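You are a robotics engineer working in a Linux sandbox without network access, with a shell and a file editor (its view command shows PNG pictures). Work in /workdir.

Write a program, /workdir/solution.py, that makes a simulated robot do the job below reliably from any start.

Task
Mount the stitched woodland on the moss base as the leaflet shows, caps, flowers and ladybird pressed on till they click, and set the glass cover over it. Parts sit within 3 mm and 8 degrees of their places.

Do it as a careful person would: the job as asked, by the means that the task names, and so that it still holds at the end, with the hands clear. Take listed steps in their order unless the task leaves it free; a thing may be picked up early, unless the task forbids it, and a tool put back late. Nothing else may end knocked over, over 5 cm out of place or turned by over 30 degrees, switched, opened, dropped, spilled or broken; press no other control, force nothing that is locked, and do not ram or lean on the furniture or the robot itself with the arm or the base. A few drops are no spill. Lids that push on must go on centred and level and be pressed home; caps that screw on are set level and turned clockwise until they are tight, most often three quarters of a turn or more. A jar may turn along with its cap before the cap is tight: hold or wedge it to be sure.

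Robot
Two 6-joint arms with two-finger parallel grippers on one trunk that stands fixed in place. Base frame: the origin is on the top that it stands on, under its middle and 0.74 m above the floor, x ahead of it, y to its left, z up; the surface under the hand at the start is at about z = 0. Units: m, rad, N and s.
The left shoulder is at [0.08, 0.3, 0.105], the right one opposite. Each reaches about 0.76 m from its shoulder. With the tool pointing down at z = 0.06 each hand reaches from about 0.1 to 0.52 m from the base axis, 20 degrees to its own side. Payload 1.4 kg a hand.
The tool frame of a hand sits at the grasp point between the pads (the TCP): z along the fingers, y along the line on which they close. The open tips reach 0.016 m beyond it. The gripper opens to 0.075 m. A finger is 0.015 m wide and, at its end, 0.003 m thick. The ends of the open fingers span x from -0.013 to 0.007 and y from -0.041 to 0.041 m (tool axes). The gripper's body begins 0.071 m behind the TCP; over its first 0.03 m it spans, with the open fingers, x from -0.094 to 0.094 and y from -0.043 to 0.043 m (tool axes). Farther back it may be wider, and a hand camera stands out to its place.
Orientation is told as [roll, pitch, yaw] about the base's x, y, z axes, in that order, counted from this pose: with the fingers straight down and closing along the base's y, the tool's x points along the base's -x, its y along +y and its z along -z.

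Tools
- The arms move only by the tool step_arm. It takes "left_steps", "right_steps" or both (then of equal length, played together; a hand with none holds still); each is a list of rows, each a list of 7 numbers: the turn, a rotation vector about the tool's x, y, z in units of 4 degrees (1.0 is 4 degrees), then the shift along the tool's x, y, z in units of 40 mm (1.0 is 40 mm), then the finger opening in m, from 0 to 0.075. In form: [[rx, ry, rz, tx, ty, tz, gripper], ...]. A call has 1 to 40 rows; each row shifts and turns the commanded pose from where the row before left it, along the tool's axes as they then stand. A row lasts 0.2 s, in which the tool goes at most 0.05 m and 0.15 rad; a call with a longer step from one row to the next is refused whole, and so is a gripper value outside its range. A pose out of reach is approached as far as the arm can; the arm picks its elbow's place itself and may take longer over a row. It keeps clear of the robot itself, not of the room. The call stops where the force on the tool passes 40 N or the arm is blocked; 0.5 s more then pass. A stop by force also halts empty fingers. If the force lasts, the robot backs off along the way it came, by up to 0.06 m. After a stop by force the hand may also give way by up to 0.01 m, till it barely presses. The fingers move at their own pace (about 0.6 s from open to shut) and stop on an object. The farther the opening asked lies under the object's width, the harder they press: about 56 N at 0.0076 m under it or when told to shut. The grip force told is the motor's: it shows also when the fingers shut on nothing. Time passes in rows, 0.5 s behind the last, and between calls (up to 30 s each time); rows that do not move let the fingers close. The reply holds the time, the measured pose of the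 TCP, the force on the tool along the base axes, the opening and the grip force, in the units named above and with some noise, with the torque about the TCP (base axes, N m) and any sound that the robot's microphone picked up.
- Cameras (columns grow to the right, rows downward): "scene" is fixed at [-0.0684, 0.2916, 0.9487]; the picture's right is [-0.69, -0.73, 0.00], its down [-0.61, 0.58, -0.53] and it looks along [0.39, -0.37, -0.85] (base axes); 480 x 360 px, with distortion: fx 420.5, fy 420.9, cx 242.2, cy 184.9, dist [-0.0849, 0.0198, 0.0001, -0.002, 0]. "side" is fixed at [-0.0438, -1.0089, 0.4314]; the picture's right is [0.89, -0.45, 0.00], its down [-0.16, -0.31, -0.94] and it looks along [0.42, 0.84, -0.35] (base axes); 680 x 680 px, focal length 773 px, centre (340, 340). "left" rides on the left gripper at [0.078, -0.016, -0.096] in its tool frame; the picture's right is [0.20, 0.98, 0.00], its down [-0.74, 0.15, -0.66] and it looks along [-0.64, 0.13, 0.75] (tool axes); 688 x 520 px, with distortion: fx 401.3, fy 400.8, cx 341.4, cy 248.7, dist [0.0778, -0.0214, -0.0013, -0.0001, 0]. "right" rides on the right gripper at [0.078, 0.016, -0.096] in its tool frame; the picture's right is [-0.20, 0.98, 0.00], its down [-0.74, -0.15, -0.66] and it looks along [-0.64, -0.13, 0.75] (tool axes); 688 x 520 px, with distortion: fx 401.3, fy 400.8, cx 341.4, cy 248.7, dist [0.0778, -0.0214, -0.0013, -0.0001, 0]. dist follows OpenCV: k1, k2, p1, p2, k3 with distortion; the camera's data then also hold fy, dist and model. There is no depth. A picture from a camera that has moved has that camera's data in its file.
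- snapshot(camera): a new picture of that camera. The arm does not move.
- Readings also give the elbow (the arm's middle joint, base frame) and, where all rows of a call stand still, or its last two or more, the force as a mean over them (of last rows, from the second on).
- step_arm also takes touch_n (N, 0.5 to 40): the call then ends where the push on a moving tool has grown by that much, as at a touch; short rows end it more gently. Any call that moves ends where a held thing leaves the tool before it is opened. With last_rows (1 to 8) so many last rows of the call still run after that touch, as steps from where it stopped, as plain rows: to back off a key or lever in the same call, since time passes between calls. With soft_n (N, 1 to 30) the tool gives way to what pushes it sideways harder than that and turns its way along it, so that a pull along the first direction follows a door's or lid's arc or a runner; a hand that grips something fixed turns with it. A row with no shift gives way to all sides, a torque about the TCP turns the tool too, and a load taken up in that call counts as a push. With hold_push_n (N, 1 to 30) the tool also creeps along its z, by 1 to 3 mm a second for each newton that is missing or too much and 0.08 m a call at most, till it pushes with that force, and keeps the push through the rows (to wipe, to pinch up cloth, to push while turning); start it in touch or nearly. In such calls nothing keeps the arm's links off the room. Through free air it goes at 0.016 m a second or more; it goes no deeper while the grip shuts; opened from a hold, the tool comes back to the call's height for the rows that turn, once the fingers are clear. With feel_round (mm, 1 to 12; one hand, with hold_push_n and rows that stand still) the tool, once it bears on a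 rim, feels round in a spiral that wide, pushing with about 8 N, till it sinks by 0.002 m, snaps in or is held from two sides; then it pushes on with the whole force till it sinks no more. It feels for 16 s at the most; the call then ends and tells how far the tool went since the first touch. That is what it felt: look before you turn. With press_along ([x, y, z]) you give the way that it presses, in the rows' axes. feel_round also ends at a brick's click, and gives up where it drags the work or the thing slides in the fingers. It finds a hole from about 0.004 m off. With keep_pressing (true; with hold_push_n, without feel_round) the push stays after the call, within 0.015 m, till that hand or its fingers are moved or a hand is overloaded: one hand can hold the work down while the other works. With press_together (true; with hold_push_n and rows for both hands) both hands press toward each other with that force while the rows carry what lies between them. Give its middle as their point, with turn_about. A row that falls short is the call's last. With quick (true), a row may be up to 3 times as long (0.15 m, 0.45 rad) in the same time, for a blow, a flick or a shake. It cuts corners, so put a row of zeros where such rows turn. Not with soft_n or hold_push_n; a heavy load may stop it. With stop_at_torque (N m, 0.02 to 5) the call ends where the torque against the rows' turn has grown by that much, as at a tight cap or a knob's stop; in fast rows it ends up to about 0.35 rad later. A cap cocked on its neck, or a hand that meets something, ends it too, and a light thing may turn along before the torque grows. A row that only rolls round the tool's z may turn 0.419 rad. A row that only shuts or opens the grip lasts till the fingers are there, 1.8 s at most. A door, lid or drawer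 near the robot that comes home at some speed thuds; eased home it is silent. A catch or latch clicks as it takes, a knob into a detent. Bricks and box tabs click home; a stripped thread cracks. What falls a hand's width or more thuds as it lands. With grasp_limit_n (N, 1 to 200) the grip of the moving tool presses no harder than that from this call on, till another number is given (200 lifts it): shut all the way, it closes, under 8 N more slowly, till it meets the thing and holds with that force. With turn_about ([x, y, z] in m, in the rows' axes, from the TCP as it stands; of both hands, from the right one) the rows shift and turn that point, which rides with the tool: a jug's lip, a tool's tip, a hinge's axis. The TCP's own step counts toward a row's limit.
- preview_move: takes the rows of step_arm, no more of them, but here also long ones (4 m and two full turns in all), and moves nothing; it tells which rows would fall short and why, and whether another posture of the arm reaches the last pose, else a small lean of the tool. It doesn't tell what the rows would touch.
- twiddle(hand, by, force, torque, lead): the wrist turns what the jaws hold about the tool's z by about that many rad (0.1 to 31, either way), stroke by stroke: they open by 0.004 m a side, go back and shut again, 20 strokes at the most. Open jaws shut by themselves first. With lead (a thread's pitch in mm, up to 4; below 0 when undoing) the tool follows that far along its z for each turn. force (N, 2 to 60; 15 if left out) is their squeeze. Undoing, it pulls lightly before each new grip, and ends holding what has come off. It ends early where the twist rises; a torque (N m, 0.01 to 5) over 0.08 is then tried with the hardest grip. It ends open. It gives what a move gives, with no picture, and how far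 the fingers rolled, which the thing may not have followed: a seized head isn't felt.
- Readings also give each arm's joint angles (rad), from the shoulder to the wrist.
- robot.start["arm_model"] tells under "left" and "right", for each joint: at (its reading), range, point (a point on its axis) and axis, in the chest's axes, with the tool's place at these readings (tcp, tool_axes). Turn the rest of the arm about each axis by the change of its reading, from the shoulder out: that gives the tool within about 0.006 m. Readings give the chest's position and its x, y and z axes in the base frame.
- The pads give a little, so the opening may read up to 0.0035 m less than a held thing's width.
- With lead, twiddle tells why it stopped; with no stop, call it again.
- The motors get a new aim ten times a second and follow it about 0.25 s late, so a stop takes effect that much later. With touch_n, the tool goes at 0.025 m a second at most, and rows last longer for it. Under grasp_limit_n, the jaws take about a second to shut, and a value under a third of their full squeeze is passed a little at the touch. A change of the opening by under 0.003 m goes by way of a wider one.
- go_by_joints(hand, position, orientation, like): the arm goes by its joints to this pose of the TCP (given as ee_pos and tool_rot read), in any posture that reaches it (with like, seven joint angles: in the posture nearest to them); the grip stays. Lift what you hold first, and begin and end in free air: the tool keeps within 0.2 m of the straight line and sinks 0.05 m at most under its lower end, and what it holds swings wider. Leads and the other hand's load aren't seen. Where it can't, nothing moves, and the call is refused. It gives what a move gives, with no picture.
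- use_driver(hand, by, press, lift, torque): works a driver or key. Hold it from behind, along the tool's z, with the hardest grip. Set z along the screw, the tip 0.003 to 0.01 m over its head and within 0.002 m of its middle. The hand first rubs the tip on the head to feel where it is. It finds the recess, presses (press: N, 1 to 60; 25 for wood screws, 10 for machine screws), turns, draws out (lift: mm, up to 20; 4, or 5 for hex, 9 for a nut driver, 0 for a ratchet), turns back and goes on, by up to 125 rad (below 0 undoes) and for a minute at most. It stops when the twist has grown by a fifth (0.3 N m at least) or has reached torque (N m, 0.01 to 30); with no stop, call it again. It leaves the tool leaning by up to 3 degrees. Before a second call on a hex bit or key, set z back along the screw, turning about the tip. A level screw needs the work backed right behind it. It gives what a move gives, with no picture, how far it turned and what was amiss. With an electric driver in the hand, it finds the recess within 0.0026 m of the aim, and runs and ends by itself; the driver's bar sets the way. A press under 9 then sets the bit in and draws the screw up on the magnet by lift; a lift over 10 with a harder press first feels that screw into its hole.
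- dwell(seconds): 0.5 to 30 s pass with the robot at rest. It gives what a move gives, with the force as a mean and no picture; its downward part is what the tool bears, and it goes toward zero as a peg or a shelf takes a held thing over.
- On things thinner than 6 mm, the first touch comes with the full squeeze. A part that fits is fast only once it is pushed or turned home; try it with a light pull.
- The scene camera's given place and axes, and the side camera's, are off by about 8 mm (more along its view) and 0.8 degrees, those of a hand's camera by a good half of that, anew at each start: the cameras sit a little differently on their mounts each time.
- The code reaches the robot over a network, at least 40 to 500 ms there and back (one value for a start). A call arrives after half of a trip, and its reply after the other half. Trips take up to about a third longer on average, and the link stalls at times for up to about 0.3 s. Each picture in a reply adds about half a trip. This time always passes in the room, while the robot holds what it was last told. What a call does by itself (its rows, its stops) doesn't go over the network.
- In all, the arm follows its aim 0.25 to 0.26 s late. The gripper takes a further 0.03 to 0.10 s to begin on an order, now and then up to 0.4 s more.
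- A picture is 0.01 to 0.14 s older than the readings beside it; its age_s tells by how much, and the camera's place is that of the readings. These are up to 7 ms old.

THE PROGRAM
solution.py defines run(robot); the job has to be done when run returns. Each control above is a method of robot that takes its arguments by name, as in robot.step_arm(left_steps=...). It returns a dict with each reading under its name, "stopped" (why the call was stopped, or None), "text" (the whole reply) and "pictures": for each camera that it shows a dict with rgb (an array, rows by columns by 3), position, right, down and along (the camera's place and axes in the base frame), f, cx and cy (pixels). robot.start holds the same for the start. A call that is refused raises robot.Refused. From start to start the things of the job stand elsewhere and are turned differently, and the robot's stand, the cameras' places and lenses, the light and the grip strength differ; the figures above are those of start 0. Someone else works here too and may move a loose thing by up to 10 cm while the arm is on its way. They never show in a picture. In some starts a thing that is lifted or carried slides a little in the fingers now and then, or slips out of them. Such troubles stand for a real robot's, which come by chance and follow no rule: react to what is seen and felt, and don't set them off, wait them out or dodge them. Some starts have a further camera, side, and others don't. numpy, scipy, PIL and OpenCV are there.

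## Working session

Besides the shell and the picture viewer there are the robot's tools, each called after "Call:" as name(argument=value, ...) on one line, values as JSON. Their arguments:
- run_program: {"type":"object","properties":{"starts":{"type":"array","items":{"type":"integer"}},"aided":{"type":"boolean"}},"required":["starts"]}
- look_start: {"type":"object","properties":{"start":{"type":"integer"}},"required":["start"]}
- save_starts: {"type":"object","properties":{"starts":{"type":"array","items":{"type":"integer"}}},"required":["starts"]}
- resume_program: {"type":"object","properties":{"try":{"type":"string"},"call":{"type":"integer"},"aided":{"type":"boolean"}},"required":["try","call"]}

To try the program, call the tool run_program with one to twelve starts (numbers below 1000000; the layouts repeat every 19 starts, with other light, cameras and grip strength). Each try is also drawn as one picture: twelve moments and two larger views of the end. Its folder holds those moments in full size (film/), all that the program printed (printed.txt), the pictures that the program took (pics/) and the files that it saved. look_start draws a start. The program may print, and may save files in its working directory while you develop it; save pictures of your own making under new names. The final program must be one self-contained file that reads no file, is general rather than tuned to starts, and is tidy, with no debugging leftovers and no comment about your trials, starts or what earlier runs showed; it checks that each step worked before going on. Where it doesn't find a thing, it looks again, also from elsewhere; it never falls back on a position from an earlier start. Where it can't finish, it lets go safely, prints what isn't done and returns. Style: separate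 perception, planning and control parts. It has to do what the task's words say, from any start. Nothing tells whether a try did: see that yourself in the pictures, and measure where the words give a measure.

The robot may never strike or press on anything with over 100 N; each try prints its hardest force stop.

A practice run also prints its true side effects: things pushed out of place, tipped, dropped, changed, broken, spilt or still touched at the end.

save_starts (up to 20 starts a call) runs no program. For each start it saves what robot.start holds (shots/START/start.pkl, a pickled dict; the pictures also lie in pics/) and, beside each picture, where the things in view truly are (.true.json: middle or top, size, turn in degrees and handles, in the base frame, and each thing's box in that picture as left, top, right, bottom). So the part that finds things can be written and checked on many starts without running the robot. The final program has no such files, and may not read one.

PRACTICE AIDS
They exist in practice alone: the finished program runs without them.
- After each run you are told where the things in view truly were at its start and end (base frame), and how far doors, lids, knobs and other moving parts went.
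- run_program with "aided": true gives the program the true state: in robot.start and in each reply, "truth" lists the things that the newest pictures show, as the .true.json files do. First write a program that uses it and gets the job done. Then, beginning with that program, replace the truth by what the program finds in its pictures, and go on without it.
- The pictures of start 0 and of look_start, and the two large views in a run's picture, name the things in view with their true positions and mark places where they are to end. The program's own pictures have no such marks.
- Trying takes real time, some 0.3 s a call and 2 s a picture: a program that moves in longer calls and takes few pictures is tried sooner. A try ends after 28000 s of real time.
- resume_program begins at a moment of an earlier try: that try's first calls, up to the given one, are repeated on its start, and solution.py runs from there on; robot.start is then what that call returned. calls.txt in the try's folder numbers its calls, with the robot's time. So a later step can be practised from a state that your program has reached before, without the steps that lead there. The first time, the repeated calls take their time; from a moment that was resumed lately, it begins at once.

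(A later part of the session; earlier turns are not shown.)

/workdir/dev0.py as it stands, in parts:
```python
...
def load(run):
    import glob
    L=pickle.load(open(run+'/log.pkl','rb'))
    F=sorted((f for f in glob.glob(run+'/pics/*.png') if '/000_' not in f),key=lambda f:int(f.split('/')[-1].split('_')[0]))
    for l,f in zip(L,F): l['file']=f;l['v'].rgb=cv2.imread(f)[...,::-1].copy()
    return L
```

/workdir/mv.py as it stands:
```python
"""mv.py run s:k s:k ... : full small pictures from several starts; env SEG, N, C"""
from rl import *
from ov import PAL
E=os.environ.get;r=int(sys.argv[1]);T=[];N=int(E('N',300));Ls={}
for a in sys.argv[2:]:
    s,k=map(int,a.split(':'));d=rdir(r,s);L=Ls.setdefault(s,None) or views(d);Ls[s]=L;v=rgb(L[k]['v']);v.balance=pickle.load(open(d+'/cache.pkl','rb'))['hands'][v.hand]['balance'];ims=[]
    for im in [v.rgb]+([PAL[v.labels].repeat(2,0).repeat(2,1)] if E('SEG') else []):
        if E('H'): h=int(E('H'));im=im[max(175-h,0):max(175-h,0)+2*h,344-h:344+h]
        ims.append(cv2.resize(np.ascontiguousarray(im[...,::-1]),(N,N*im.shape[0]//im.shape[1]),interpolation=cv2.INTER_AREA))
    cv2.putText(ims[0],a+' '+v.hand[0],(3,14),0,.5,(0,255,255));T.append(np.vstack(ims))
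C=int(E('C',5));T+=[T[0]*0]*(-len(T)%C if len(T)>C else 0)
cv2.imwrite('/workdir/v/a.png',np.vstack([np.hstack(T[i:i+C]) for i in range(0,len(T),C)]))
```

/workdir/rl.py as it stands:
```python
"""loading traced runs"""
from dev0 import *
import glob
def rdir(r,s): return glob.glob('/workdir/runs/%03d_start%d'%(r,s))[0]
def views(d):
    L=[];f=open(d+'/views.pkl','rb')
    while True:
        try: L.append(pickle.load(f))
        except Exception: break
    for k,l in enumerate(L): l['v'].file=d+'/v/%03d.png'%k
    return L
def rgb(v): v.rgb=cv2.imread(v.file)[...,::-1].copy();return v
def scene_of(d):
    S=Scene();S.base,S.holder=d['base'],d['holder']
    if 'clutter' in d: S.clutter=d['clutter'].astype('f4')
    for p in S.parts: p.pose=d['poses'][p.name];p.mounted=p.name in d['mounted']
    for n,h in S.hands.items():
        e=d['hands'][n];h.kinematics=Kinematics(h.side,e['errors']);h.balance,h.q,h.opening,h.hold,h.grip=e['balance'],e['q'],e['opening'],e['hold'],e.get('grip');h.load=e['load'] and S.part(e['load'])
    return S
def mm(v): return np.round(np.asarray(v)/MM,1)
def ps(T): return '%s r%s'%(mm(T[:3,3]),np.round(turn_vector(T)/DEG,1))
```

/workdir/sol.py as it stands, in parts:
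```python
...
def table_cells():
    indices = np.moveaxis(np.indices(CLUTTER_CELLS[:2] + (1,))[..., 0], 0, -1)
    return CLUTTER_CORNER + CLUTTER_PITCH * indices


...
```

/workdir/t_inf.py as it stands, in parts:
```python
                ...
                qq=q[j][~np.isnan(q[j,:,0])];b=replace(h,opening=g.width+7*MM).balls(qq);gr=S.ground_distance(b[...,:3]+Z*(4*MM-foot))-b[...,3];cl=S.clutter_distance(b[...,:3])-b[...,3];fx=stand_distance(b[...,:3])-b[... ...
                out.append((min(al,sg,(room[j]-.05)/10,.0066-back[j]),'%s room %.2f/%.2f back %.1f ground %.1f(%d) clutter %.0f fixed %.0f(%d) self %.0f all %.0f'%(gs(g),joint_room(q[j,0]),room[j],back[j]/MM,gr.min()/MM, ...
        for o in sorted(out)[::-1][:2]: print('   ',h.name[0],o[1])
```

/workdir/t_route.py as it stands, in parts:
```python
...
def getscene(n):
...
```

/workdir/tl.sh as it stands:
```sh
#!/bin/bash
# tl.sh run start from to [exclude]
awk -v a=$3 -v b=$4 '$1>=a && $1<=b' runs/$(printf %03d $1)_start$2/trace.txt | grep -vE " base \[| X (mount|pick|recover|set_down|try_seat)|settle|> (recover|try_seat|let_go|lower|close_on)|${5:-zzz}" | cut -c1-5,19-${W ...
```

```bash
cd /workdir && sed -n 1,110p src/60_paths.py; cat devrun.py
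```

```text
# =============================================================================================
# Planning: free space, paths and points of view
# =============================================================================================

JOINT_MARGIN = 0.05
TRAVEL_GAP = 0.02
JOINT_LEVERS = np.array([0.45, 0.45, 0.35, 0.26, 0.2, 0.14])


class Trouble(Exception):
    """A step could not be planned, or did not turn out as planned."""


class NoWay(Trouble):
    """There is no free path."""


class Lost(Trouble):
    """A part is not where it was believed to be."""

    def __init__(self, message, part):
        super().__init__(message)
        self.part = part


class Slipped(Trouble):
    """A part does not lie in the hand as it was believed to."""


class BaseMoved(Trouble):
    """The base is not where it was believed to be."""


class Space:
    """The room that one hand, in the given state, has among everything else."""

    def __init__(self, scene, hand, ignore=(), other=None, berth=0.0):
        self.scene, self.hand = scene, hand
        other = other or scene.other(hand)
        balls, links = other.balls(other.q) + [0, 0, 0, berth], sum(map(len, LINK_BALLS))
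        self.groups = [balls[:-links], balls[-links:] + [0, 0, 0, 0.025]]
        self.groups += [placed(part.pose, part.shape.balls) for part in scene.resting()
                        if part not in ignore]
        self.bounds = []
        for group in self.groups:
            middle = (group[:, :3].min(0) + group[:, :3].max(0)) / 2
            self.bounds.append((middle, np.max(norm(group[:, :3] - middle, axis=1) + group[:, 3])))

    @classmethod
    def at_best(cls, scene, hand, ignore=()):
        """The room that the hand has once the other one has gone aside."""
        other = scene.other(hand)
        return cls(scene, hand, ignore, replace(other, q=mirrored(other.side, ASIDE), load=None))

    def gaps(self, balls, ground_slack=0.0):
        """For each ball, its gap to the nearest obstacle; exact up to a few centimetres."""
        flat = balls.reshape(-1, 4)
        gaps = np.minimum(self.scene.ground_distance(flat[:, :3] + Z * ground_slack),
                          self.scene.stranger_distance(flat[:, :3])) - flat[:, 3]
        centres, reach = flat[:, :3].copy(), flat[:, 3] + 1.5 * TRAVEL_GAP
        squares = np.sum(centres ** 2, 1)
        for group, (middle, radius) in zip(self.groups, self.bounds):
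            near = np.flatnonzero(squares - centres @ (2 * middle) + middle @ middle
                                  < (radius + reach) ** 2)
            for some in np.array_split(near, 1 + len(near) // 4000):
                gaps[some] = np.minimum(gaps[some], ball_gaps(flat[some], group))
        return gaps.reshape(balls.shape[:-1])

    def margins(self, postures):
        """For each row of joint angles, the arm's least gap to anything and its least height.

        For a heavy load, to lean counts as to come close to something.
        """
        result = np.full((len(postures), 2), -1.0)
        valid = np.flatnonzero(joint_room(postures) > 0)
        for some in np.array_split(valid, 1 + len(valid) // 300):
            if len(some):
                balls = self.hand.balls(postures[some])
                gaps = np.minimum(self.gaps(balls).min(-1), self.hand.own_gap(postures[some], balls))
                if self.hand.bears_weight:
                    hanging = self.hand.kinematics.tool(postures[some]) @ self.hand.hold
                    gaps = np.minimum(gaps, 0.045 - 0.1 * angle_between(hanging[:, :3, 2], Z))
                result[some] = np.c_[gaps, (balls[..., 2] - balls[..., 3]).min(-1)]
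        return result

    def clearance(self, postures):
        return self.margins(postures)[:, 0]

    def postures(self, tools):
        """Joint angles for the tool poses, NaN where they come too near the joints' ends."""
        q = self.hand.kinematics.motors(tools)
        return np.where((joint_room(q) > JOINT_MARGIN)[..., None], q, np.nan)

    def levelled(self, postures):
        """The postures, changed so that the load hangs upright."""
        return self.postures(np.array([
            about(tool[:3, 3], turn_onto((tool @ self.hand.hold)[:3, 2], Z)) @ tool
            for tool in self.hand.kinematics.tool(postures)]))


def plan_path(space, goal, rng):
    """Corners of a path in joint space from where the hand is to the goal (a lazy roadmap).

    Away from its ends, the path keeps a gap to everything and runs above all loose parts.
    """
    ends = np.array([space.hand.q, goal])
    ends[0] = np.clip(ends[0], JOINT_LOW + 0.002, JOINT_HIGH - 0.002)
    end_margins = space.margins(ends) - 2 * MM

    def passable(a, b, strictness):
"""tracing wrapper round sol.py for practice runs"""
from dev0 import *
import shutil,sol,copy,functools,traceback
ST=dict(n=0,clock=0.,depth=0,job=None,truth=None,views=[],calls=[],f=None,tag='',save=True,robot=None)
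def tr(*a):
    if ST['f'] is None: ST['f']=open('trace.txt','a',buffering=1)
    print('%4d %6.1f %5.0f'%(ST['n'],ST['clock'],time.process_time()),' '*ST['depth'],*a,file=ST['f'])
def mm(v): return np.round(np.asarray(v)/MM,1)
def ps(T): return '%s r%s'%(mm(T[:3,3]),np.round(turn_vector(T)/DEG,1))
T0=time.time()
class Cap(Exception): pass
class Rob:
    def __init__(s,robot): s.robot=robot;s.Refused=robot.Refused;s.start=robot.start;ST['truth']=robot.start.get('truth');ST['robot']=s
    def __getattr__(s,k):
        def f(**a):
            ST['n']+=1
            if time.time()-T0>ST.get('cap',20)*60 or os.path.exists('/workdir/STOP'): raise Cap()
            try: r=getattr(s.robot,k)(**a)
            except s.Refused as e: tr('REFUSED',k,str(e)[:200]);raise
            if r.get('truth'): ST['truth']=r['truth']
            ST['clock']=r.get('clock',ST['clock'])
            if k!='snapshot':
                ST['reply']=r
                ST['calls'].append((ST['n'],k,a,{x:y for x,y in r.items() if x not in('pictures','truth')}))
                extra=[l for l in r['text'].splitlines() if not re.match(r'(left|right)_|clock|chest',l)]
                if r.get('stopped') or any(re.search('sound|hear|click|thud|reach|left the|slid|leant',l) for l in extra): tr('!!',k,r.get('stopped'),' | '.join(extra)[:300])
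            return r
        return f
def traced(cls,name,show=lambda *a,**k:'',after=None):
    old=getattr(cls,name)
    @functools.wraps(old)
    def f(*a,**k):
        tr('>',name,show(*a,**k));ST['depth']+=1;tag=ST['tag'];ST['tag']=tag+'/'+name
        try:
            r=old(*a,**k)
            if after: tr('=',after(r,*a,**k))
            return r
        except Exception as e: tr('X',name,type(e).__name__,e);raise
        finally: ST['depth']-=1;ST['tag']=tag
    setattr(cls,name,f)
def noted(cls,name,after):
    old=getattr(cls,name)
    @functools.wraps(old)
    def f(*a,**k):
        r=old(*a,**k);tr(name,after(r,*a,**k));return r
    setattr(cls,name,f)
def state(S):
    return dict(base=S.base,holder=S.holder,poses={p.name:None if p.pose is None else p.pose.copy() for p in S.parts},mounted=[p.name for p in S.parts if p.mounted],
        hands={n:dict(q=h.q,opening=h.opening,load=h.load and h.load.name,hold=h.hold,grip=h.grip,errors=h.kinematics.errors,balance=h.balance) for n,h in S.hands.items()})
_look=Arm.look
def look(s):
    v=_look(s);k=v.k=len(ST['views']);c=copy.copy(v);c.rgb=None
    if ST['save']: os.makedirs('v',exist_ok=True);cv2.imwrite('v/%03d.png'%k,v.rgb[...,::-1],[cv2.IMWRITE_PNG_COMPRESSION,1])
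    ST['views'].append(dict(v=c,tag=ST['tag'],n=ST['n'],truth=ST['truth'],state=state(ST['job'].scene)));tr('look',s.name,'#%d'%k)
    with open('views.pkl','ab') as f: pickle.dump(ST['views'][-1],f)
    return v
Arm.look=look
def rs(r): return 'cost %.1f %s %s %s%s%s'%(r.cost,r.hand and r.hand.name,r.grip and gs(r.grip),'pick ' if r.pick else '','spot ' if r.spot is not None else '','takers' if r.takers else '')
def gs(g): return '%d/%d/%d'%(g.width/MM,apply(g.pose,Z*.011)[2]/MM+.5,np.round(np.arctan2(g.pose[2,0],-g.pose[2,2])/DEG))
def frc(a): return 'F%s w%.1f'%(np.array(ST['reply'][a.name+'_contact_force']),a.hand.opening/MM)
exec(open('/workdir/traces.py').read())
def cache_name(): return '/workdir/cache/%d.pkl'%startno()
def save_cache(job):
    S=job.scene;os.makedirs('/workdir/cache',exist_ok=True)
    pickle.dump(dict(state(S),clutter=S.clutter.astype('f2'),moss=job.watcher.moss),open(cache_name(),'wb'))
def restore(S,d):
    S.base,S.holder=d['base'],d['holder']
    if 'clutter' in d: S.clutter=d['clutter'].astype('f4')
    for p in S.parts: p.pose=d['poses'][p.name];p.mounted=p.name in d['mounted']
    for n,h in S.hands.items(): h.kinematics=Kinematics(h.side,d['hands'][n]['errors']);h.balance=d['hands'][n]['balance']
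_init=Job.__init__
def init(s,robot): _init(s,robot);ST['job']=s
Job.__init__=init
_survey=Watcher.survey
def survey(s):
    if ST.get('cached') and os.path.exists(cache_name()):
        d=pickle.load(open(cache_name(),'rb'));s.scene.set_clutter(unknown_clutter())
        for arm in s.arms: arm.follow([arm.aim-[0,.5,.05,0,0,0]]);s.arms.park(arm)
        restore(s.scene,d);s.moss=d['moss'];s.scene.sought=[]
    else: _survey(s);save_cache(ST['job'])
    shutil.copy(cache_name(),'cache.pkl')
    tr('missing',[p.name for p in s.scene.parts if p.pose is None])
Watcher.survey=survey
def wrap_run(robot,f=None,**o):
    ST.update(o)
    try: (f or sol.run)(Rob(robot))
    except Cap: print('CAP')
    except Exception: tr(traceback.format_exc());print(traceback.format_exc()[-400:])
    finally: pickle.dump(dict(calls=ST['calls'],state=state(ST['job'].scene)),open('end.pkl','wb'));import resource;print('cpu %.0f views %d rss %d'%(time.process_time(),len(ST['views']),resource.getrusage(0).ru_maxrss/1024))
def _pr(*a):
    tr('PRINT',*a);ST['np']=ST.get('np',0)+1
    if ST['np']<=5 or not a[0].startswith('Setback'): print(str(a[0])[:110])
    if ST['np']>40: raise Cap()
sol.print=_pr
```

```bash
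cd /workdir && cat t_route.py; cat > t_h.py <<'EOF'
from t_route import *
n=int(sys.argv[1]);x0,x1,y0,y1=map(int,sys.argv[2:6]);S=getscene(n);H=(S.clutter<0).sum(2)
print('y  ',' '.join('%2d'%(abs(y)) for y in range(y1,y0-1,-2)))
for x in range(x1,x0-1,-1): print(x,'',' '.join('%2d'%H[x+20,y+110:y+112].max() if H[x+20,y+110:y+112].max() else ' .' for y in range(y1,y0-1,-2)))
EOF
python3 t_h.py 2 46 62 -40 10; python3 - <<'EOF'
import json,glob
for f in glob.glob('/workdir/shots/2/pics/*scene.true.json'):
    T=json.load(open(f));T=T['things'] if isinstance(T,dict) else T
    for t in T:
        if t['size'][0]>.06 or t['size'][1]>.06: print({k:t[k] for k in t if k in('name','centre','size','yaw')})
EOF
```

```text
from dev0 import *
def getscene(n):
    import glob;fs=glob.glob('/workdir/cache/%d.pkl'%n)+glob.glob('/workdir/runs/014_start%d/cache.pkl'%n)
    if fs:
        from rl import scene_of
        S=scene_of(pickle.load(open(fs[0],'rb')));S.sought=[]
        for h in S.hands.values(): h.q=mirrored(h.side,PARKED)
        for p,k in zip(S.parts,KIT): p.shape=k.shape
        return S
    d=pickle.load(open('/workdir/tmp/scene%d.pkl'%n,'rb'));S=Scene();S.base=d['base'];S.holder=d['holder'];H=d['H'];H[:25]=0;H=np.minimum(H,leaflet_slope(H>0));H[93:]=.45;S.set_clutter(H)
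    for h in SIDES: S.hands[h].kinematics=d['arms'][h];S.hands[h].q=np.array([.7*SIDES[h],-.3,1.35,1.3,0,0])
    for p,k in zip(S.parts,KIT): p.pose=d['poses'].get(p.name);p.shape=k.shape
    S.sought=[];return S
KIT=make_kit()
def gs(g): return '%d/%d/%d'%(g.width/MM,apply(g.pose,Z*.009)[2]/MM+.5,np.round(np.arctan2(g.pose[2,0],-g.pose[2,2])/DEG))
if __name__=='__main__':
  for n in map(int,sys.argv[1:]):
    S=getscene(n);rng=np.random.default_rng(0);t=time.process_time();print(n,end=': ')
    for p in S.parts:
        if p.pose is not None:
            P=RoutePlanner(S,p,rng);r=P.plan()
            if r.cost==np.inf: print('\n ',p.name,'INF',np.array([P.costs(h,x,P.grips).min() for x in(p.pose,S.seat(p)) for h in S.hands.values()]).round(1),p.middle.round(2),'alone %.1f'%RoutePlanner(S,p,rng,S.parts[S.parts.index(p):]).plan().cost,end='; ')
            elif r.cost>4: print(p.name,r.hand.name[0],'hand' if r.takers else 'set' if r.spot is not None else '',gs(r.grip),'%.1f'%r.cost,end='; ')
        p.pose=S.seat(p)
    print('cpu %.0f'%(time.process_time()-t))
y   10  8  6  4  2  0  2  4  6  8 10 12 14 16 18 20 22 24 26 28 30 32 34 36 38 40
62  16 16 16 16 16 16 15 15 15 15 15 15 13 13 13 13 13 13 12 12  .  .  .  .  .  .
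61  31 15 15 15 15 15 13 13 13 13 13 13 12 12 12 12 12 12 10 10  .  .  .  .  .  .
60  31 13 13 13 13 13 12 12 12 12 12 12 10 10 10 10 10 10  9  9  .  .  .  .  .  .
59  31 12 12 12 12 12 10 10 10 10 10 10  9  9  9  9  9  9  7  6  .  .  .  .  .  .
58  31 10 10 10 10 10  9  9  9  9  9  9  7  7  7  7  7  7  6  5  .  .  .  .  .  .
57  31  9  9  9  9  9  7  7  7  7  7  7  6  6  6  6  6  6  4  2  .  .  .  .  .  .
56  31  7  7  7  7  7  6  6  6  6  6  6  4  4  4  4  4  4  3  2  .  .  .  .  .  .
55  31  6  6  6  6  6  4  4  4  4  4  4  3  3  3  3  3  3  .  .  .  .  .  .  .  .
54  31  4  4  4  4  4  3  3  3  3  3  3  .  .  .  .  .  .  .  .  .  .  .  .  .  .
53  10  3  3  3  3  3  .  .  .  .  .  .  .  .  .  .  .  .  .  .  .  .  .  .  .  .
52   .  .  .  .  .  .  .  .  .  .  .  .  .  .  .  .  .  .  .  .  .  .  .  .  .  .
51   .  .  .  .  .  .  .  .  .  .  .  .  .  .  .  .  .  .  .  .  .  .  .  .  .  .
50   .  .  .  .  .  .  .  .  .  .  .  .  .  .  .  .  .  .  .  .  .  .  .  .  .  .
49   .  .  .  .  .  .  .  .  .  .  .  .  .  .  .  .  .  .  .  .  .  .  .  .  .  .
48   .  .  .  .  .  .  .  .  .  .  .  .  .  .  .  .  .  .  .  .  .  .  .  .  .  .
47   .  .  .  .  .  .  .  .  .  .  .  .  .  .  .  .  .  .  .  .  .  .  .  .  .  .
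46   .  .  .  .  .  .  .  .  .  .  .  .  .  .  .  .  .  .  .  .  .  .  .  .  .  .
{'name': 'moss base', 'centre': [0.316, -0.03, 0.017], 'size': [0.212, 0.212, 0.034], 'yaw': -90.0}
{'name': 'glass cover', 'centre': [0.248, -0.399, 0.091], 'size': [0.19, 0.19, 0.181], 'yaw': 81.0}
```

```bash
cd /workdir && sed -i "s/sorted(out)\[::-1\]\[:2\]/sorted(out)[::-1][:int(os.environ.get('N',2))]/; s/clutter %.0f fixed/clutter %.0f(%d) fixed/; s/cl.min()\/MM,fx/cl.min()\/MM,cl.min(0).argmin(),fx/" t_inf.py && N=12 timeout 200 python3 t_inf.py 2:yellow_cap | grep -v "^    l"; python3 t_h.py 2 4 45 -40 10 | grep -E "^y|[0-9] +\.|\. +[0-9]" | grep -vE "^[0-9]+ ( +\.)+$"
```

```text
2:yellow_cap [ 0.472 -0.24  -0.   ] [ 0. -0.  1.] holder 360
    r 34/9/0 room 0.12/0.12 back 0.0 ground 5.8(1) clutter 7(63) fixed 59(63) self 174 all 6
    r 34/9/10 room 0.28/0.18 back 0.0 ground 5.5(1) clutter 9(63) fixed 55(63) self 170 all 6
    r 34/9/20 room 0.24/0.13 back 0.0 ground 5.4(1) clutter 9(63) fixed 53(63) self 168 all 5
    r 34/9/20 room 0.24/0.24 back 0.0 ground 5.3(1) clutter 10(63) fixed 61(63) self 184 all 5
    r 34/9/30 room 0.43/0.32 back 0.0 ground 5.3(1) clutter 16(63) fixed 56(63) self 178 all 5
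    r 34/9/30 room 0.29/0.29 back 0.0 ground 5.3(1) clutter 10(63) fixed 61(63) self 188 all 5
    r 34/9/20 room 0.42/0.32 back 0.0 ground 5.3(1) clutter 5(63) fixed 57(63) self 177 all 5
    r 34/9/10 room 0.38/0.29 back 0.0 ground 5.5(1) clutter 5(63) fixed 58(63) self 175 all 5
    r 34/9/-40 room 0.94/0.91 back 1.4 ground 4.4(21) clutter 15(63) fixed 70(63) self 151 all 4
    r 34/9/-40 room 0.90/0.87 back 1.3 ground 4.4(21) clutter 15(63) fixed 71(63) self 146 all 4
    r 34/9/-40 room 1.01/1.00 back 1.4 ground 4.4(21) clutter 13(63) fixed 69(63) self 172 all 4
    r 34/9/-40 room 0.92/0.89 back 1.3 ground 4.4(21) clutter 11(63) fixed 70(63) self 158 all 4
y   10  8  6  4  2  0  2  4  6  8 10 12 14 16 18 20 22 24 26 28 30 32 34 36 38 40
12   .  .  .  .  .  .  .  .  .  .  .  .  .  .  .  .  .  2  2 17 14 14  4  3  2  .
```

```bash
cd /workdir && cat > t_ph.py <<'EOF'
from t_route import *
for n in range(19):
    S=getscene(n);H=(S.clutter<0).sum(2);H[92:]=0;c=table_cells();H[np.hypot(c[...,0]-.06,abs(c[...,1])-.3)>.62]=0
    k,lab,st,_=cv2.connectedComponentsWithStats((H>0).astype(np.uint8));o=[]
    for i in range(1,k):
        m=lab==i;p=c[m]*100
        if H[m].max()>2: o.append('x%d:%d y%d:%d n%d h%d'%(p[:,0].min().round(),p[:,0].max().round(),p[:,1].min().round(),p[:,1].max().round(),m.sum(),H[m].max()))
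    print(n,' | '.join(o))
EOF
python3 t_ph.py
```

```text
0 x6:8 y44:46 n6 h6 | x6:8 y51:52 n6 h13 | x6:8 y57:59 n6 h8 | x11:11 y71:71 n1 h3 | x12:16 y44:46 n15 h10 | x12:16 y51:53 n11 h10 | x12:16 y57:59 n11 h8 | x12:16 y64:67 n17 h6 | x20:23 y46:51 n24 h13 | x20:23 y57:66 n39 h8 | x23:26 y-86:-82 n16 h5 | x23:26 y-78:-75 n16 h5 | x23:26 y-71:-66 n19 h5 | x27:37 y42:73 n145 h20 | x26:27 y71:71 n2 h3 | x36:40 y42:53 n43 h13 | x37:40 y61:64 n11 h19 | x36:36 y67:67 n1 h3 | x51:68 y-35:7 n585 h27 | x50:57 y65:73 n40 h31
1 x7:9 y84:86 n7 h3 | x8:9 y91:91 n2 h3 | x13:17 y83:87 n20 h5 | x13:17 y90:91 n8 h6 | x21:24 y-55:-51 n14 h4 | x21:23 y-46:-43 n6 h4 | x21:25 y-38:-35 n14 h4 | x21:24 y86:90 n17 h10 | x22:35 y-86:-62 n280 h17 | x22:24 y-64:-61 n8 h17 | x22:25 y-30:-27 n12 h4 | x28:33 y82:87 n31 h31 | x37:39 y81:83 n6 h10 | x48:63 y-74:-53 n199 h31 | x52:68 y4:45 n618 h31
2 x5:6 y-48:-42 n9 h8 | x5:5 y85:91 n7 h10 | x7:7 y48:48 n1 h4 | x6:8 y55:56 n5 h19 | x6:6 y75:75 n1 h3 | x11:15 y54:58 n13 h13 | x11:15 y61:64 n19 h13 | x11:15 y67:71 n21 h6 | x10:15 y74:78 n21 h6 | x11:11 y82:83 n2 h3 | x12:12 y-37:-26 n12 h17 | x13:36 y53:84 n169 h28 | x19:22 y61:67 n9 h8 | x18:19 y65:65 n2 h3 | x18:22 y69:78 n39 h10 | x20:23 y57:62 n13 h8 | x27:30 y-68:-65 n13 h5 | x27:30 y-60:-57 n13 h8 | x32:32 y86:86 n1 h3 | x35:39 y68:80 n38 h31 | x36:40 y54:68 n37 h8 | x53:67 y-28:14 n452 h31
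3 x5:5 y-42:-42 n1 h31 | x5:5 y53:53 n1 h5 | x5:7 y60:61 n6 h19 | x5:6 y66:68 n4 h4 | x5:6 y73:75 n6 h4 | x5:7 y79:82 n7 h8 | x7:8 y53:53 n2 h6 | x8:9 y63:64 n4 h6 | x8:9 y87:87 n2 h3 | x10:14 y59:62 n15 h13 | x10:15 y66:69 n21 h6 | x10:14 y73:83 n45 h8 | x11:11 y87:87 n1 h3 | x13:18 y87:88 n10 h3 | x18:22 y62:68 n21 h6 | x18:21 y73:83 n39 h13 | x20:30 y67:88 n110 h20 | x25:28 y-79:-75 n14 h5 | x25:28 y-71:-67 n19 h5 | x25:27 y-63:-60 n10 h5 | x24:28 y-55:-52 n16 h8 | x25:31 y58:65 n36 h31 | x27:27 y-88:-87 n2 h4 | x34:36 y59:60 n4 h3 | x34:39 y73:84 n47 h20 | x37:38 y63:64 n2 h3 | x37:39 y66:75 n23 h8 | x52:67 y-27:14 n544 h25
4 x5:8 y54:56 n9 h10 | x5:7 y61:62 n4 h5 | x5:7 y67:69 n6 h5 | x5:7 y74:76 n7 h4 | x11:15 y54:56 n15 h17 | x11:15 y61:63 n15 h6 | x11:15 y67:70 n19 h6 | x11:15 y73:76 n16 h5 | x19:22 y56:62 n27 h10 | x18:22 y67:77 n44 h10 | x23:26 y-77:-73 n16 h5 | x23:27 y-69:-65 n19 h5 | x23:27 y-61:-57 n13 h4 | x24:27 y-85:-81 n17 h4 | x26:36 y52:84 n170 h25 | x33:34 y-75:-74 n4 h3 | x33:33 y-67:-66 n2 h4 | x34:34 y-82:-82 n1 h3 | x35:39 y53:63 n24 h8 | x34:40 y65:78 n65 h20 | x50:67 y-20:22 n583 h31
5 x6:8 y59:61 n7 h6 | x6:8 y72:75 n6 h5 | x7:8 y79:82 n7 h4 | x9:20 y86:88 n14 h3 | x10:10 y53:53 n1 h4 | x12:12 y53:53 n1 h5 | x12:16 y59:61 n15 h10 | x12:16 y65:69 n17 h6 | x12:16 y72:76 n24 h5 | x12:16 y79:82 n19 h5 | x20:23 y61:68 n22 h6 | x20:23 y73:82 n39 h8 | x23:26 y-79:-75 n17 h5 | x23:26 y-71:-67 n18 h6 | x23:26 y-63:-60 n14 h6 | x23:26 y-55:-54 n4 h3 | x23:24 y-53:-52 n3 h8 | x22:32 y57:87 n180 h28 | x24:26 y-89:-87 n6 h13 | x26:33 y-87:-84 n17 h13 | x36:40 y57:69 n30 h10 | x36:40 y77:83 n24 h20 | x48:67 y-19:23 n709 h31
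6 x5:7 y44:45 n4 h6 | x5:7 y51:52 n6 h13 | x5:7 y58:59 n6 h5 | x5:7 y64:66 n4 h3 | x8:12 y71:76 n15 h8 | x11:15 y44:46 n14 h10 | x11:15 y51:52 n10 h10 | x11:15 y58:59 n9 h6 | x11:15 y64:66 n12 h6 | x18:22 y46:51 n25 h13 | x19:23 y58:66 n38 h10 | x23:26 y-86:-82 n17 h5 | x23:26 y-78:-74 n14 h5 | x22:26 y-70:-66 n15 h5 | x22:36 y71:86 n96 h10 | x26:31 y42:69 n146 h31 | x35:39 y42:53 n39 h10 | x34:43 y56:70 n64 h20 | x49:57 y64:74 n48 h31 | x51:67 y-29:13 n551 h31
7 x6:6 y48:48 n1 h5 | x6:8 y54:56 n7 h14 | x6:6 y68:69 n2 h4 | x6:8 y74:76 n7 h4 | x8:8 y48:48 n1 h5 | x11:15 y58:63 n16 h6 | x11:15 y73:77 n18 h5 | x12:16 y54:56 n14 h10 | x12:15 y67:71 n16 h6 | x12:15 y81:82 n5 h3 | x19:23 y56:62 n19 h6 | x19:24 y67:76 n39 h10 | x20:26 y81:82 n11 h3 | x23:27 y-77:-73 n17 h5 | x23:27 y-69:-65 n18 h5 | x23:27 y-61:-57 n18 h6 | x24:27 y-85:-81 n12 h3 | x27:32 y52:57 n22 h19 | x26:37 y60:85 n124 h19 | x32:32 y61:62 n2 h3 | x35:40 y52:64 n41 h10 | x35:41 y70:78 n51 h20 | x51:67 y-26:15 n555 h25
8 x5:5 y48:48 n1 h4 | x5:7 y54:56 n6 h10 | x5:15 y54:63 n36 h19 | x5:14 y65:71 n39 h17 | x5:40 y53:92 n563 h31 | x10:14 y59:64 n22 h13 | x18:23 y56:63 n29 h13 | x18:22 y66:78 n44 h23 | x25:29 y-68:-64 n19 h5 | x25:29 y-60:-57 n14 h5 | x26:29 y-84:-80 n12 h4 | x26:29 y-76:-72 n18 h4 | x52:67 y-21:21 n519 h24
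9 x8:10 y44:46 n8 h6 | x8:10 y51:53 n7 h5 | x8:10 y58:59 n6 h14 | x13:17 y51:53 n13 h13 | x12:12 y80:81 n2 h3 | x14:17 y44:46 n12 h10 | x14:17 y58:60 n11 h10 | x14:17 y64:67 n14 h6 | x21:25 y46:51 n28 h13 | x21:25 y58:66 n32 h13 | x22:25 y-86:-83 n13 h5 | x22:25 y-79:-75 n16 h5 | x22:26 y-71:-67 n17 h5 | x26:28 y71:71 n3 h3 | x29:34 y42:69 n113 h23 | x32:39 y71:74 n20 h5 | x37:42 y42:49 n25 h8 | x37:42 y57:67 n46 h20 | x44:46 y64:65 n3 h3 | x51:68 y-35:7 n607 h31 | x52:57 y64:71 n28 h26
10 x5:7 y44:46 n7 h8 | x5:7 y51:53 n9 h17 | x5:7 y58:60 n7 h6 | x5:7 y65:66 n5 h4 | x8:8 y75:76 n2 h6 | x11:15 y44:46 n15 h8 | x11:15 y51:53 n14 h10 | x10:14 y58:60 n13 h5 | x11:14 y64:67 n13 h5 | x16:20 y72:72 n5 h3 | x18:22 y47:52 n26 h13 | x19:22 y58:67 n31 h13 | x23:27 y-70:-66 n20 h5 | x25:25 y-89:-89 n1 h4 | x24:27 y-86:-82 n17 h4 | x24:27 y-78:-74 n17 h5 | x26:31 y43:70 n129 h31 | x26:36 y72:79 n27 h8 | x34:39 y43:53 n33 h10 | x34:39 y58:69 n58 h20 | x49:68 y-36:7 n645 h27 | x49:56 y66:74 n40 h13
11 x23:37 y-77:-52 n289 h17 | x22:26 y-45:-41 n14 h5 | x22:26 y-37:-33 n19 h5 | x22:26 y-29:-25 n14 h5 | x22:26 y-21:-17 n15 h4 | x50:66 y-73:-43 n328 h25 | x52:68 y16:58 n619 h25
12 x5:7 y83:86 n8 h6 | x6:7 y90:92 n4 h4 | x11:15 y83:86 n16 h8 | x11:15 y90:91 n10 h6 | x18:22 y85:90 n22 h10 | x23:27 y-38:-35 n16 h4 | x23:27 y-30:-27 n16 h4 | x24:39 y-86:-64 n298 h19 | x24:27 y-54:-51 n10 h4 | x24:27 y-45:-43 n5 h5 | x26:30 y82:88 n23 h31 | x35:38 y82:84 n9 h3 | x51:64 y-72:-51 n182 h21 | x51:68 y4:46 n641 h28
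13 x5:17 y80:92 n108 h31 | x19:24 y84:90 n31 h13 | x23:26 y-55:-52 n6 h4 | x23:26 y-47:-43 n7 h4 | x23:26 y-39:-36 n7 h3 | x23:25 y-31:-27 n7 h5 | x24:38 y-86:-61 n301 h17 | x26:26 y-52:-52 n1 h3 | x26:26 y-29:-28 n2 h3 | x26:32 y81:88 n42 h31 | x35:39 y81:84 n12 h31 | x50:63 y-73:-52 n182 h31 | x51:68 y7:51 n659 h27
14 x6:8 y54:56 n8 h4 | x7:8 y68:70 n6 h3 | x8:8 y61:62 n2 h3 | x10:15 y81:82 n9 h3 | x12:16 y54:56 n15 h10 | x12:16 y60:63 n17 h6 | x12:16 y67:70 n19 h8 | x12:16 y73:77 n21 h5 | x17:18 y81:81 n2 h3 | x21:24 y-85:-81 n18 h5 | x21:24 y-77:-73 n17 h6 | x21:25 y-69:-65 n18 h5 | x21:25 y-61:-57 n13 h8 | x20:23 y56:61 n19 h5 | x20:24 y67:76 n45 h8 | x20:38 y60:84 n145 h19 | x27:32 y52:58 n36 h28 | x36:40 y52:64 n45 h8 | x36:42 y68:78 n50 h19 | x51:67 y-24:17 n554 h27
15 x6:8 y74:75 n5 h3 | x12:16 y72:77 n24 h6 | x12:16 y79:83 n22 h8 | x12:16 y86:90 n23 h8 | x19:24 y86:90 n21 h10 | x21:35 y-90:-70 n249 h17 | x20:24 y-65:-61 n18 h5 | x20:24 y-57:-54 n17 h8 | x21:24 y-49:-46 n13 h5 | x21:24 y-41:-38 n16 h4 | x20:24 y75:81 n30 h13 | x27:33 y71:88 n101 h31 | x31:31 y-63:-63 n1 h3 | x36:40 y71:84 n47 h13 | x48:58 y-75:-63 n78 h31 | x50:68 y-2:41 n670 h31
16 x8:10 y45:46 n6 h8 | x8:10 y51:53 n7 h6 | x8:10 y58:60 n7 h13 | x9:9 y66:67 n2 h3 | x13:17 y44:46 n15 h10 | x13:17 y51:53 n15 h13 | x13:17 y58:60 n13 h10 | x14:18 y64:67 n16 h6 | x21:25 y46:51 n25 h19 | x21:25 y58:66 n37 h13 | x22:25 y-86:-82 n18 h5 | x22:25 y-78:-74 n17 h5 | x22:26 y-70:-66 n12 h4 | x28:33 y42:53 n60 h19 | x29:33 y57:63 n23 h19 | x29:36 y66:72 n24 h13 | x38:42 y42:53 n44 h10 | x39:42 y57:67 n19 h20 | x45:46 y65:69 n7 h3 | x50:68 y-30:11 n615 h28 | x52:57 y64:71 n27 h26
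17 x5:6 y46:47 n3 h8 | x5:8 y54:56 n7 h10 | x6:7 y74:76 n4 h4 | x9:10 y81:81 n2 h3 | x11:15 y54:56 n15 h17 | x11:15 y61:63 n13 h5 | x11:15 y67:70 n16 h5 | x11:15 y74:77 n15 h5 | x12:13 y81:81 n2 h3 | x16:16 y81:81 n1 h3 | x19:22 y57:61 n13 h8 | x19:22 y68:76 n34 h8 | x19:20 y81:81 n2 h3 | x23:26 y-84:-80 n15 h4 | x23:24 y-77:-73 n7 h4 | x22:26 y-69:-65 n15 h4 | x23:26 y-61:-57 n17 h5 | x22:36 y52:83 n185 h26 | x35:39 y52:58 n18 h6 | x35:36 y58:59 n2 h4 | x35:39 y64:78 n45 h19 | x38:39 y60:63 n6 h4 | x51:67 y-25:16 n577 h31
18 x7:10 y83:91 n17 h10 | x12:17 y82:88 n21 h8 | x13:17 y89:91 n11 h6 | x19:19 y80:81 n2 h3 | x21:25 y85:90 n21 h10 | x23:26 y-55:-51 n13 h4 | x23:26 y-47:-43 n15 h4 | x23:27 y-38:-35 n12 h4 | x23:26 y-30:-27 n12 h4 | x24:38 y-86:-63 n283 h19 | x28:33 y80:87 n37 h31 | x37:40 y81:83 n8 h8 | x51:63 y-72:-53 n152 h31 | x52:68 y7:49 n627 h27
```

```bash
cd /workdir && W=150 ./tl.sh 18 6 54 100 "travel|relax|watch_base|seated|dip|press|learn|> seek|PRINT" | head -42 | grep -v "^ [0-9]* look" ; grep -E "^ +(57|58|68|69|80|81) .*look" runs/018_start6/trace.txt | awk '{print $1,$NF}' | tr '\n' ' '
```

```text
 54 glide miss [1.7 -0.3 -0.5] F[-2.3 0.4 -2.7] w32.3 
 55 plan snail cost 7.6 left 14/1/80 pick takers
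 55 > pick ('left', 'snail', '[199.3 23.8 5.9] r[66.4 -69.9 -70.6]')
 58 confirm snail 0.69 [1. -0.1 0.4] r[-0. -0. 0.2]
 59 glide miss [0.1 -0.1 16.1] F[1.4 1.5 15.7] w23.1 
 60 glide miss [0.9 0.6 -0.4] F[1. 0.9 -3.1] w23.2 
 66 = [('snail', '[198.9 21.6 5.4] r[69.6 -67.2 -74.7]')]
 66 plan snail cost 9.9 left 14/1/80 pick takers
 66 > pick ('left', 'snail', '[198.9 21.6 5.4] r[69.6 -67.2 -74.7]')
 69 confirm snail 0.66 [0.1 0.9 0.4] r[-0.1 -0.1 0.4]
 70 glide miss [0.2 -1.2 16.9] F[0.3 -1.4 15.5] w23.1 
 71 glide miss [0.3 -0.2 0.9] F[0. 0.5 -2. ] w23.2 
 78 = [('snail', '[198.6 22. 6. ] r[68.4 -68.4 -75.9]')]
 78 plan snail cost 11.4 left 14/1/80 pick takers
 78 > pick ('left', 'snail', '[198.6 22. 6. ] r[68.4 -68.4 -75.9]')
 81 confirm snail 0.71 [-1. -0.7 0.1] r[-0. -0.1 0.8]
 82 glide miss [1.5 -1.3 16.1] F[2. -1. 15.4] w23.1 
 83 glide miss [0.4 0.3 -0.5] F[1.3 0.4 -2.9] w23.2 
 89 = [('snail', '[196.9 22.7 5.4] r[68.1 -69.1 -74.1]')]
 89 plan snail cost 12.0 left 14/1/90 pick takers
 89 > pick ('left', 'snail', '[196.9 22.7 5.4] r[68.1 -69.1 -74.1]')
 92 confirm snail 0.66 [-0.4 -0.2 0.2] r[-0.1 -0. 0. ]
 93 glide miss [-3.9 1.8 9.4] F[1.4 -0.4 8. ] w23.6 
 93 move_in dz 2.8
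 100 = F[-0.1 0.5 -0.2] w13.0
58 #12 69 #16 81 #20 
```

```bash
cd /workdir && for a in "6 272 284" "8 212 225" "9 272 286"; do W=160 ./tl.sh 18 $a "travel|relax|watch_base|seated|> seek|PRINT|look|> mount"; echo; done
```

```text
 273 measure_load 0.22/0.84 hold [-3.3 0.2 2.3] r[0. -0.7 0.4] T tilt 26
 274 glide miss [-0.7 -0.3 0.5] F[-1.3 -0.4 2. ] w21.6 
 275 = F[-0.8 -2.4 1.5] w4.3
 278 glide miss [1.1 0.5 0.2] F[-2.7 -2.3 -2.9] w28.1 
 280 measure_load 0.58/0.58 hold [2.4 -0.3 0.8] r[-0.2 0.2 -0.5] T tilt 26
 280 plan short fern cost 1.1 right 5/48/10 
 284 > put_away right
 284 > set_down right

 213 measure_load 0.42/0.42 hold [2.8 1. 3.4] r[-0.3 3. -1. ] T [-35.8 -63.6 132.5] tilt 51
 214 glide miss [-0.2 -0.7 1.1] F[-0.6 -0.3 1.8] w21.8 
 215 = F[-1.1 0.4 2.2] w4.3
 218 glide miss [-0.1 -0.6 0. ] F[-1.9 1.1 -2.7] w28.1 
 220 measure_load 0.63/0.63 hold [0.5 -1. 0.7] r[-0.6 -1.1 0.1] T [-35.8 -61.6 131.5] tilt 51
 220 plan short fern cost 1.3 right 5/49/11 
 225 > put_away right
 225 > set_down right
 225 > set_down right
 225 > set_down right
 225 > set_down right

 276 dip 14.1 F[-3.7 -3. 6.7] w4.2 off [0.1 -0.3 10.9]
 277 press 13 F[-0.3 -0.8 15.7] w4.2 off [1.3 -1. 9.4] 
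 278 learn_from_touch [0.5 0.5 -0.6] r[1.2 -4.3 1.1]
 280 dip -6.0 F[1.9 0.5 0.5] w4.2 off [-2.5 2.2 18.4]
 280 = False
 281 measure_load 0.31/0.31 hold [-6.2 -1.9 -0.8] r[2.2 -30.5 1.3] off [27.3 -1.6 20.1] T [0.4 3. 15.5] tilt 4
 282 glide miss [-0.7 0.1 -0. ] F[0.9 0.5 1.1] w4.2 off [1.8 -0. 16. ]
 283 measure_load 0.41/0.41 hold [-7.7 -1.6 9.1] r[0.2 -0.7 0.9] off [-28.4 2.7 14. ] T [-6.7 3.2 20.5] tilt 30
 284 glide miss [0.8 -0.5 -0.1] F[-2.5 -0.9 -2.2] w4.2 off [2.2 2.2 15.8]
 286 > put_away right
 286 > set_down right
 286 > set_down right
 286 > set_down right
```

```bash
cd /workdir && grep -E "^ +(27[0-9]|28[0-5]) .*look" runs/018_start9/trace.txt | awk '{print $1,$NF}' | tr '\n' ' '; SEG=1 N=240 C=5 H=150 python3 mv.py 18 6:12 6:71 8:52 9:62 9:64
```

```text
270 #60 278 #61 281 #62 283 #63 285 #64 
```

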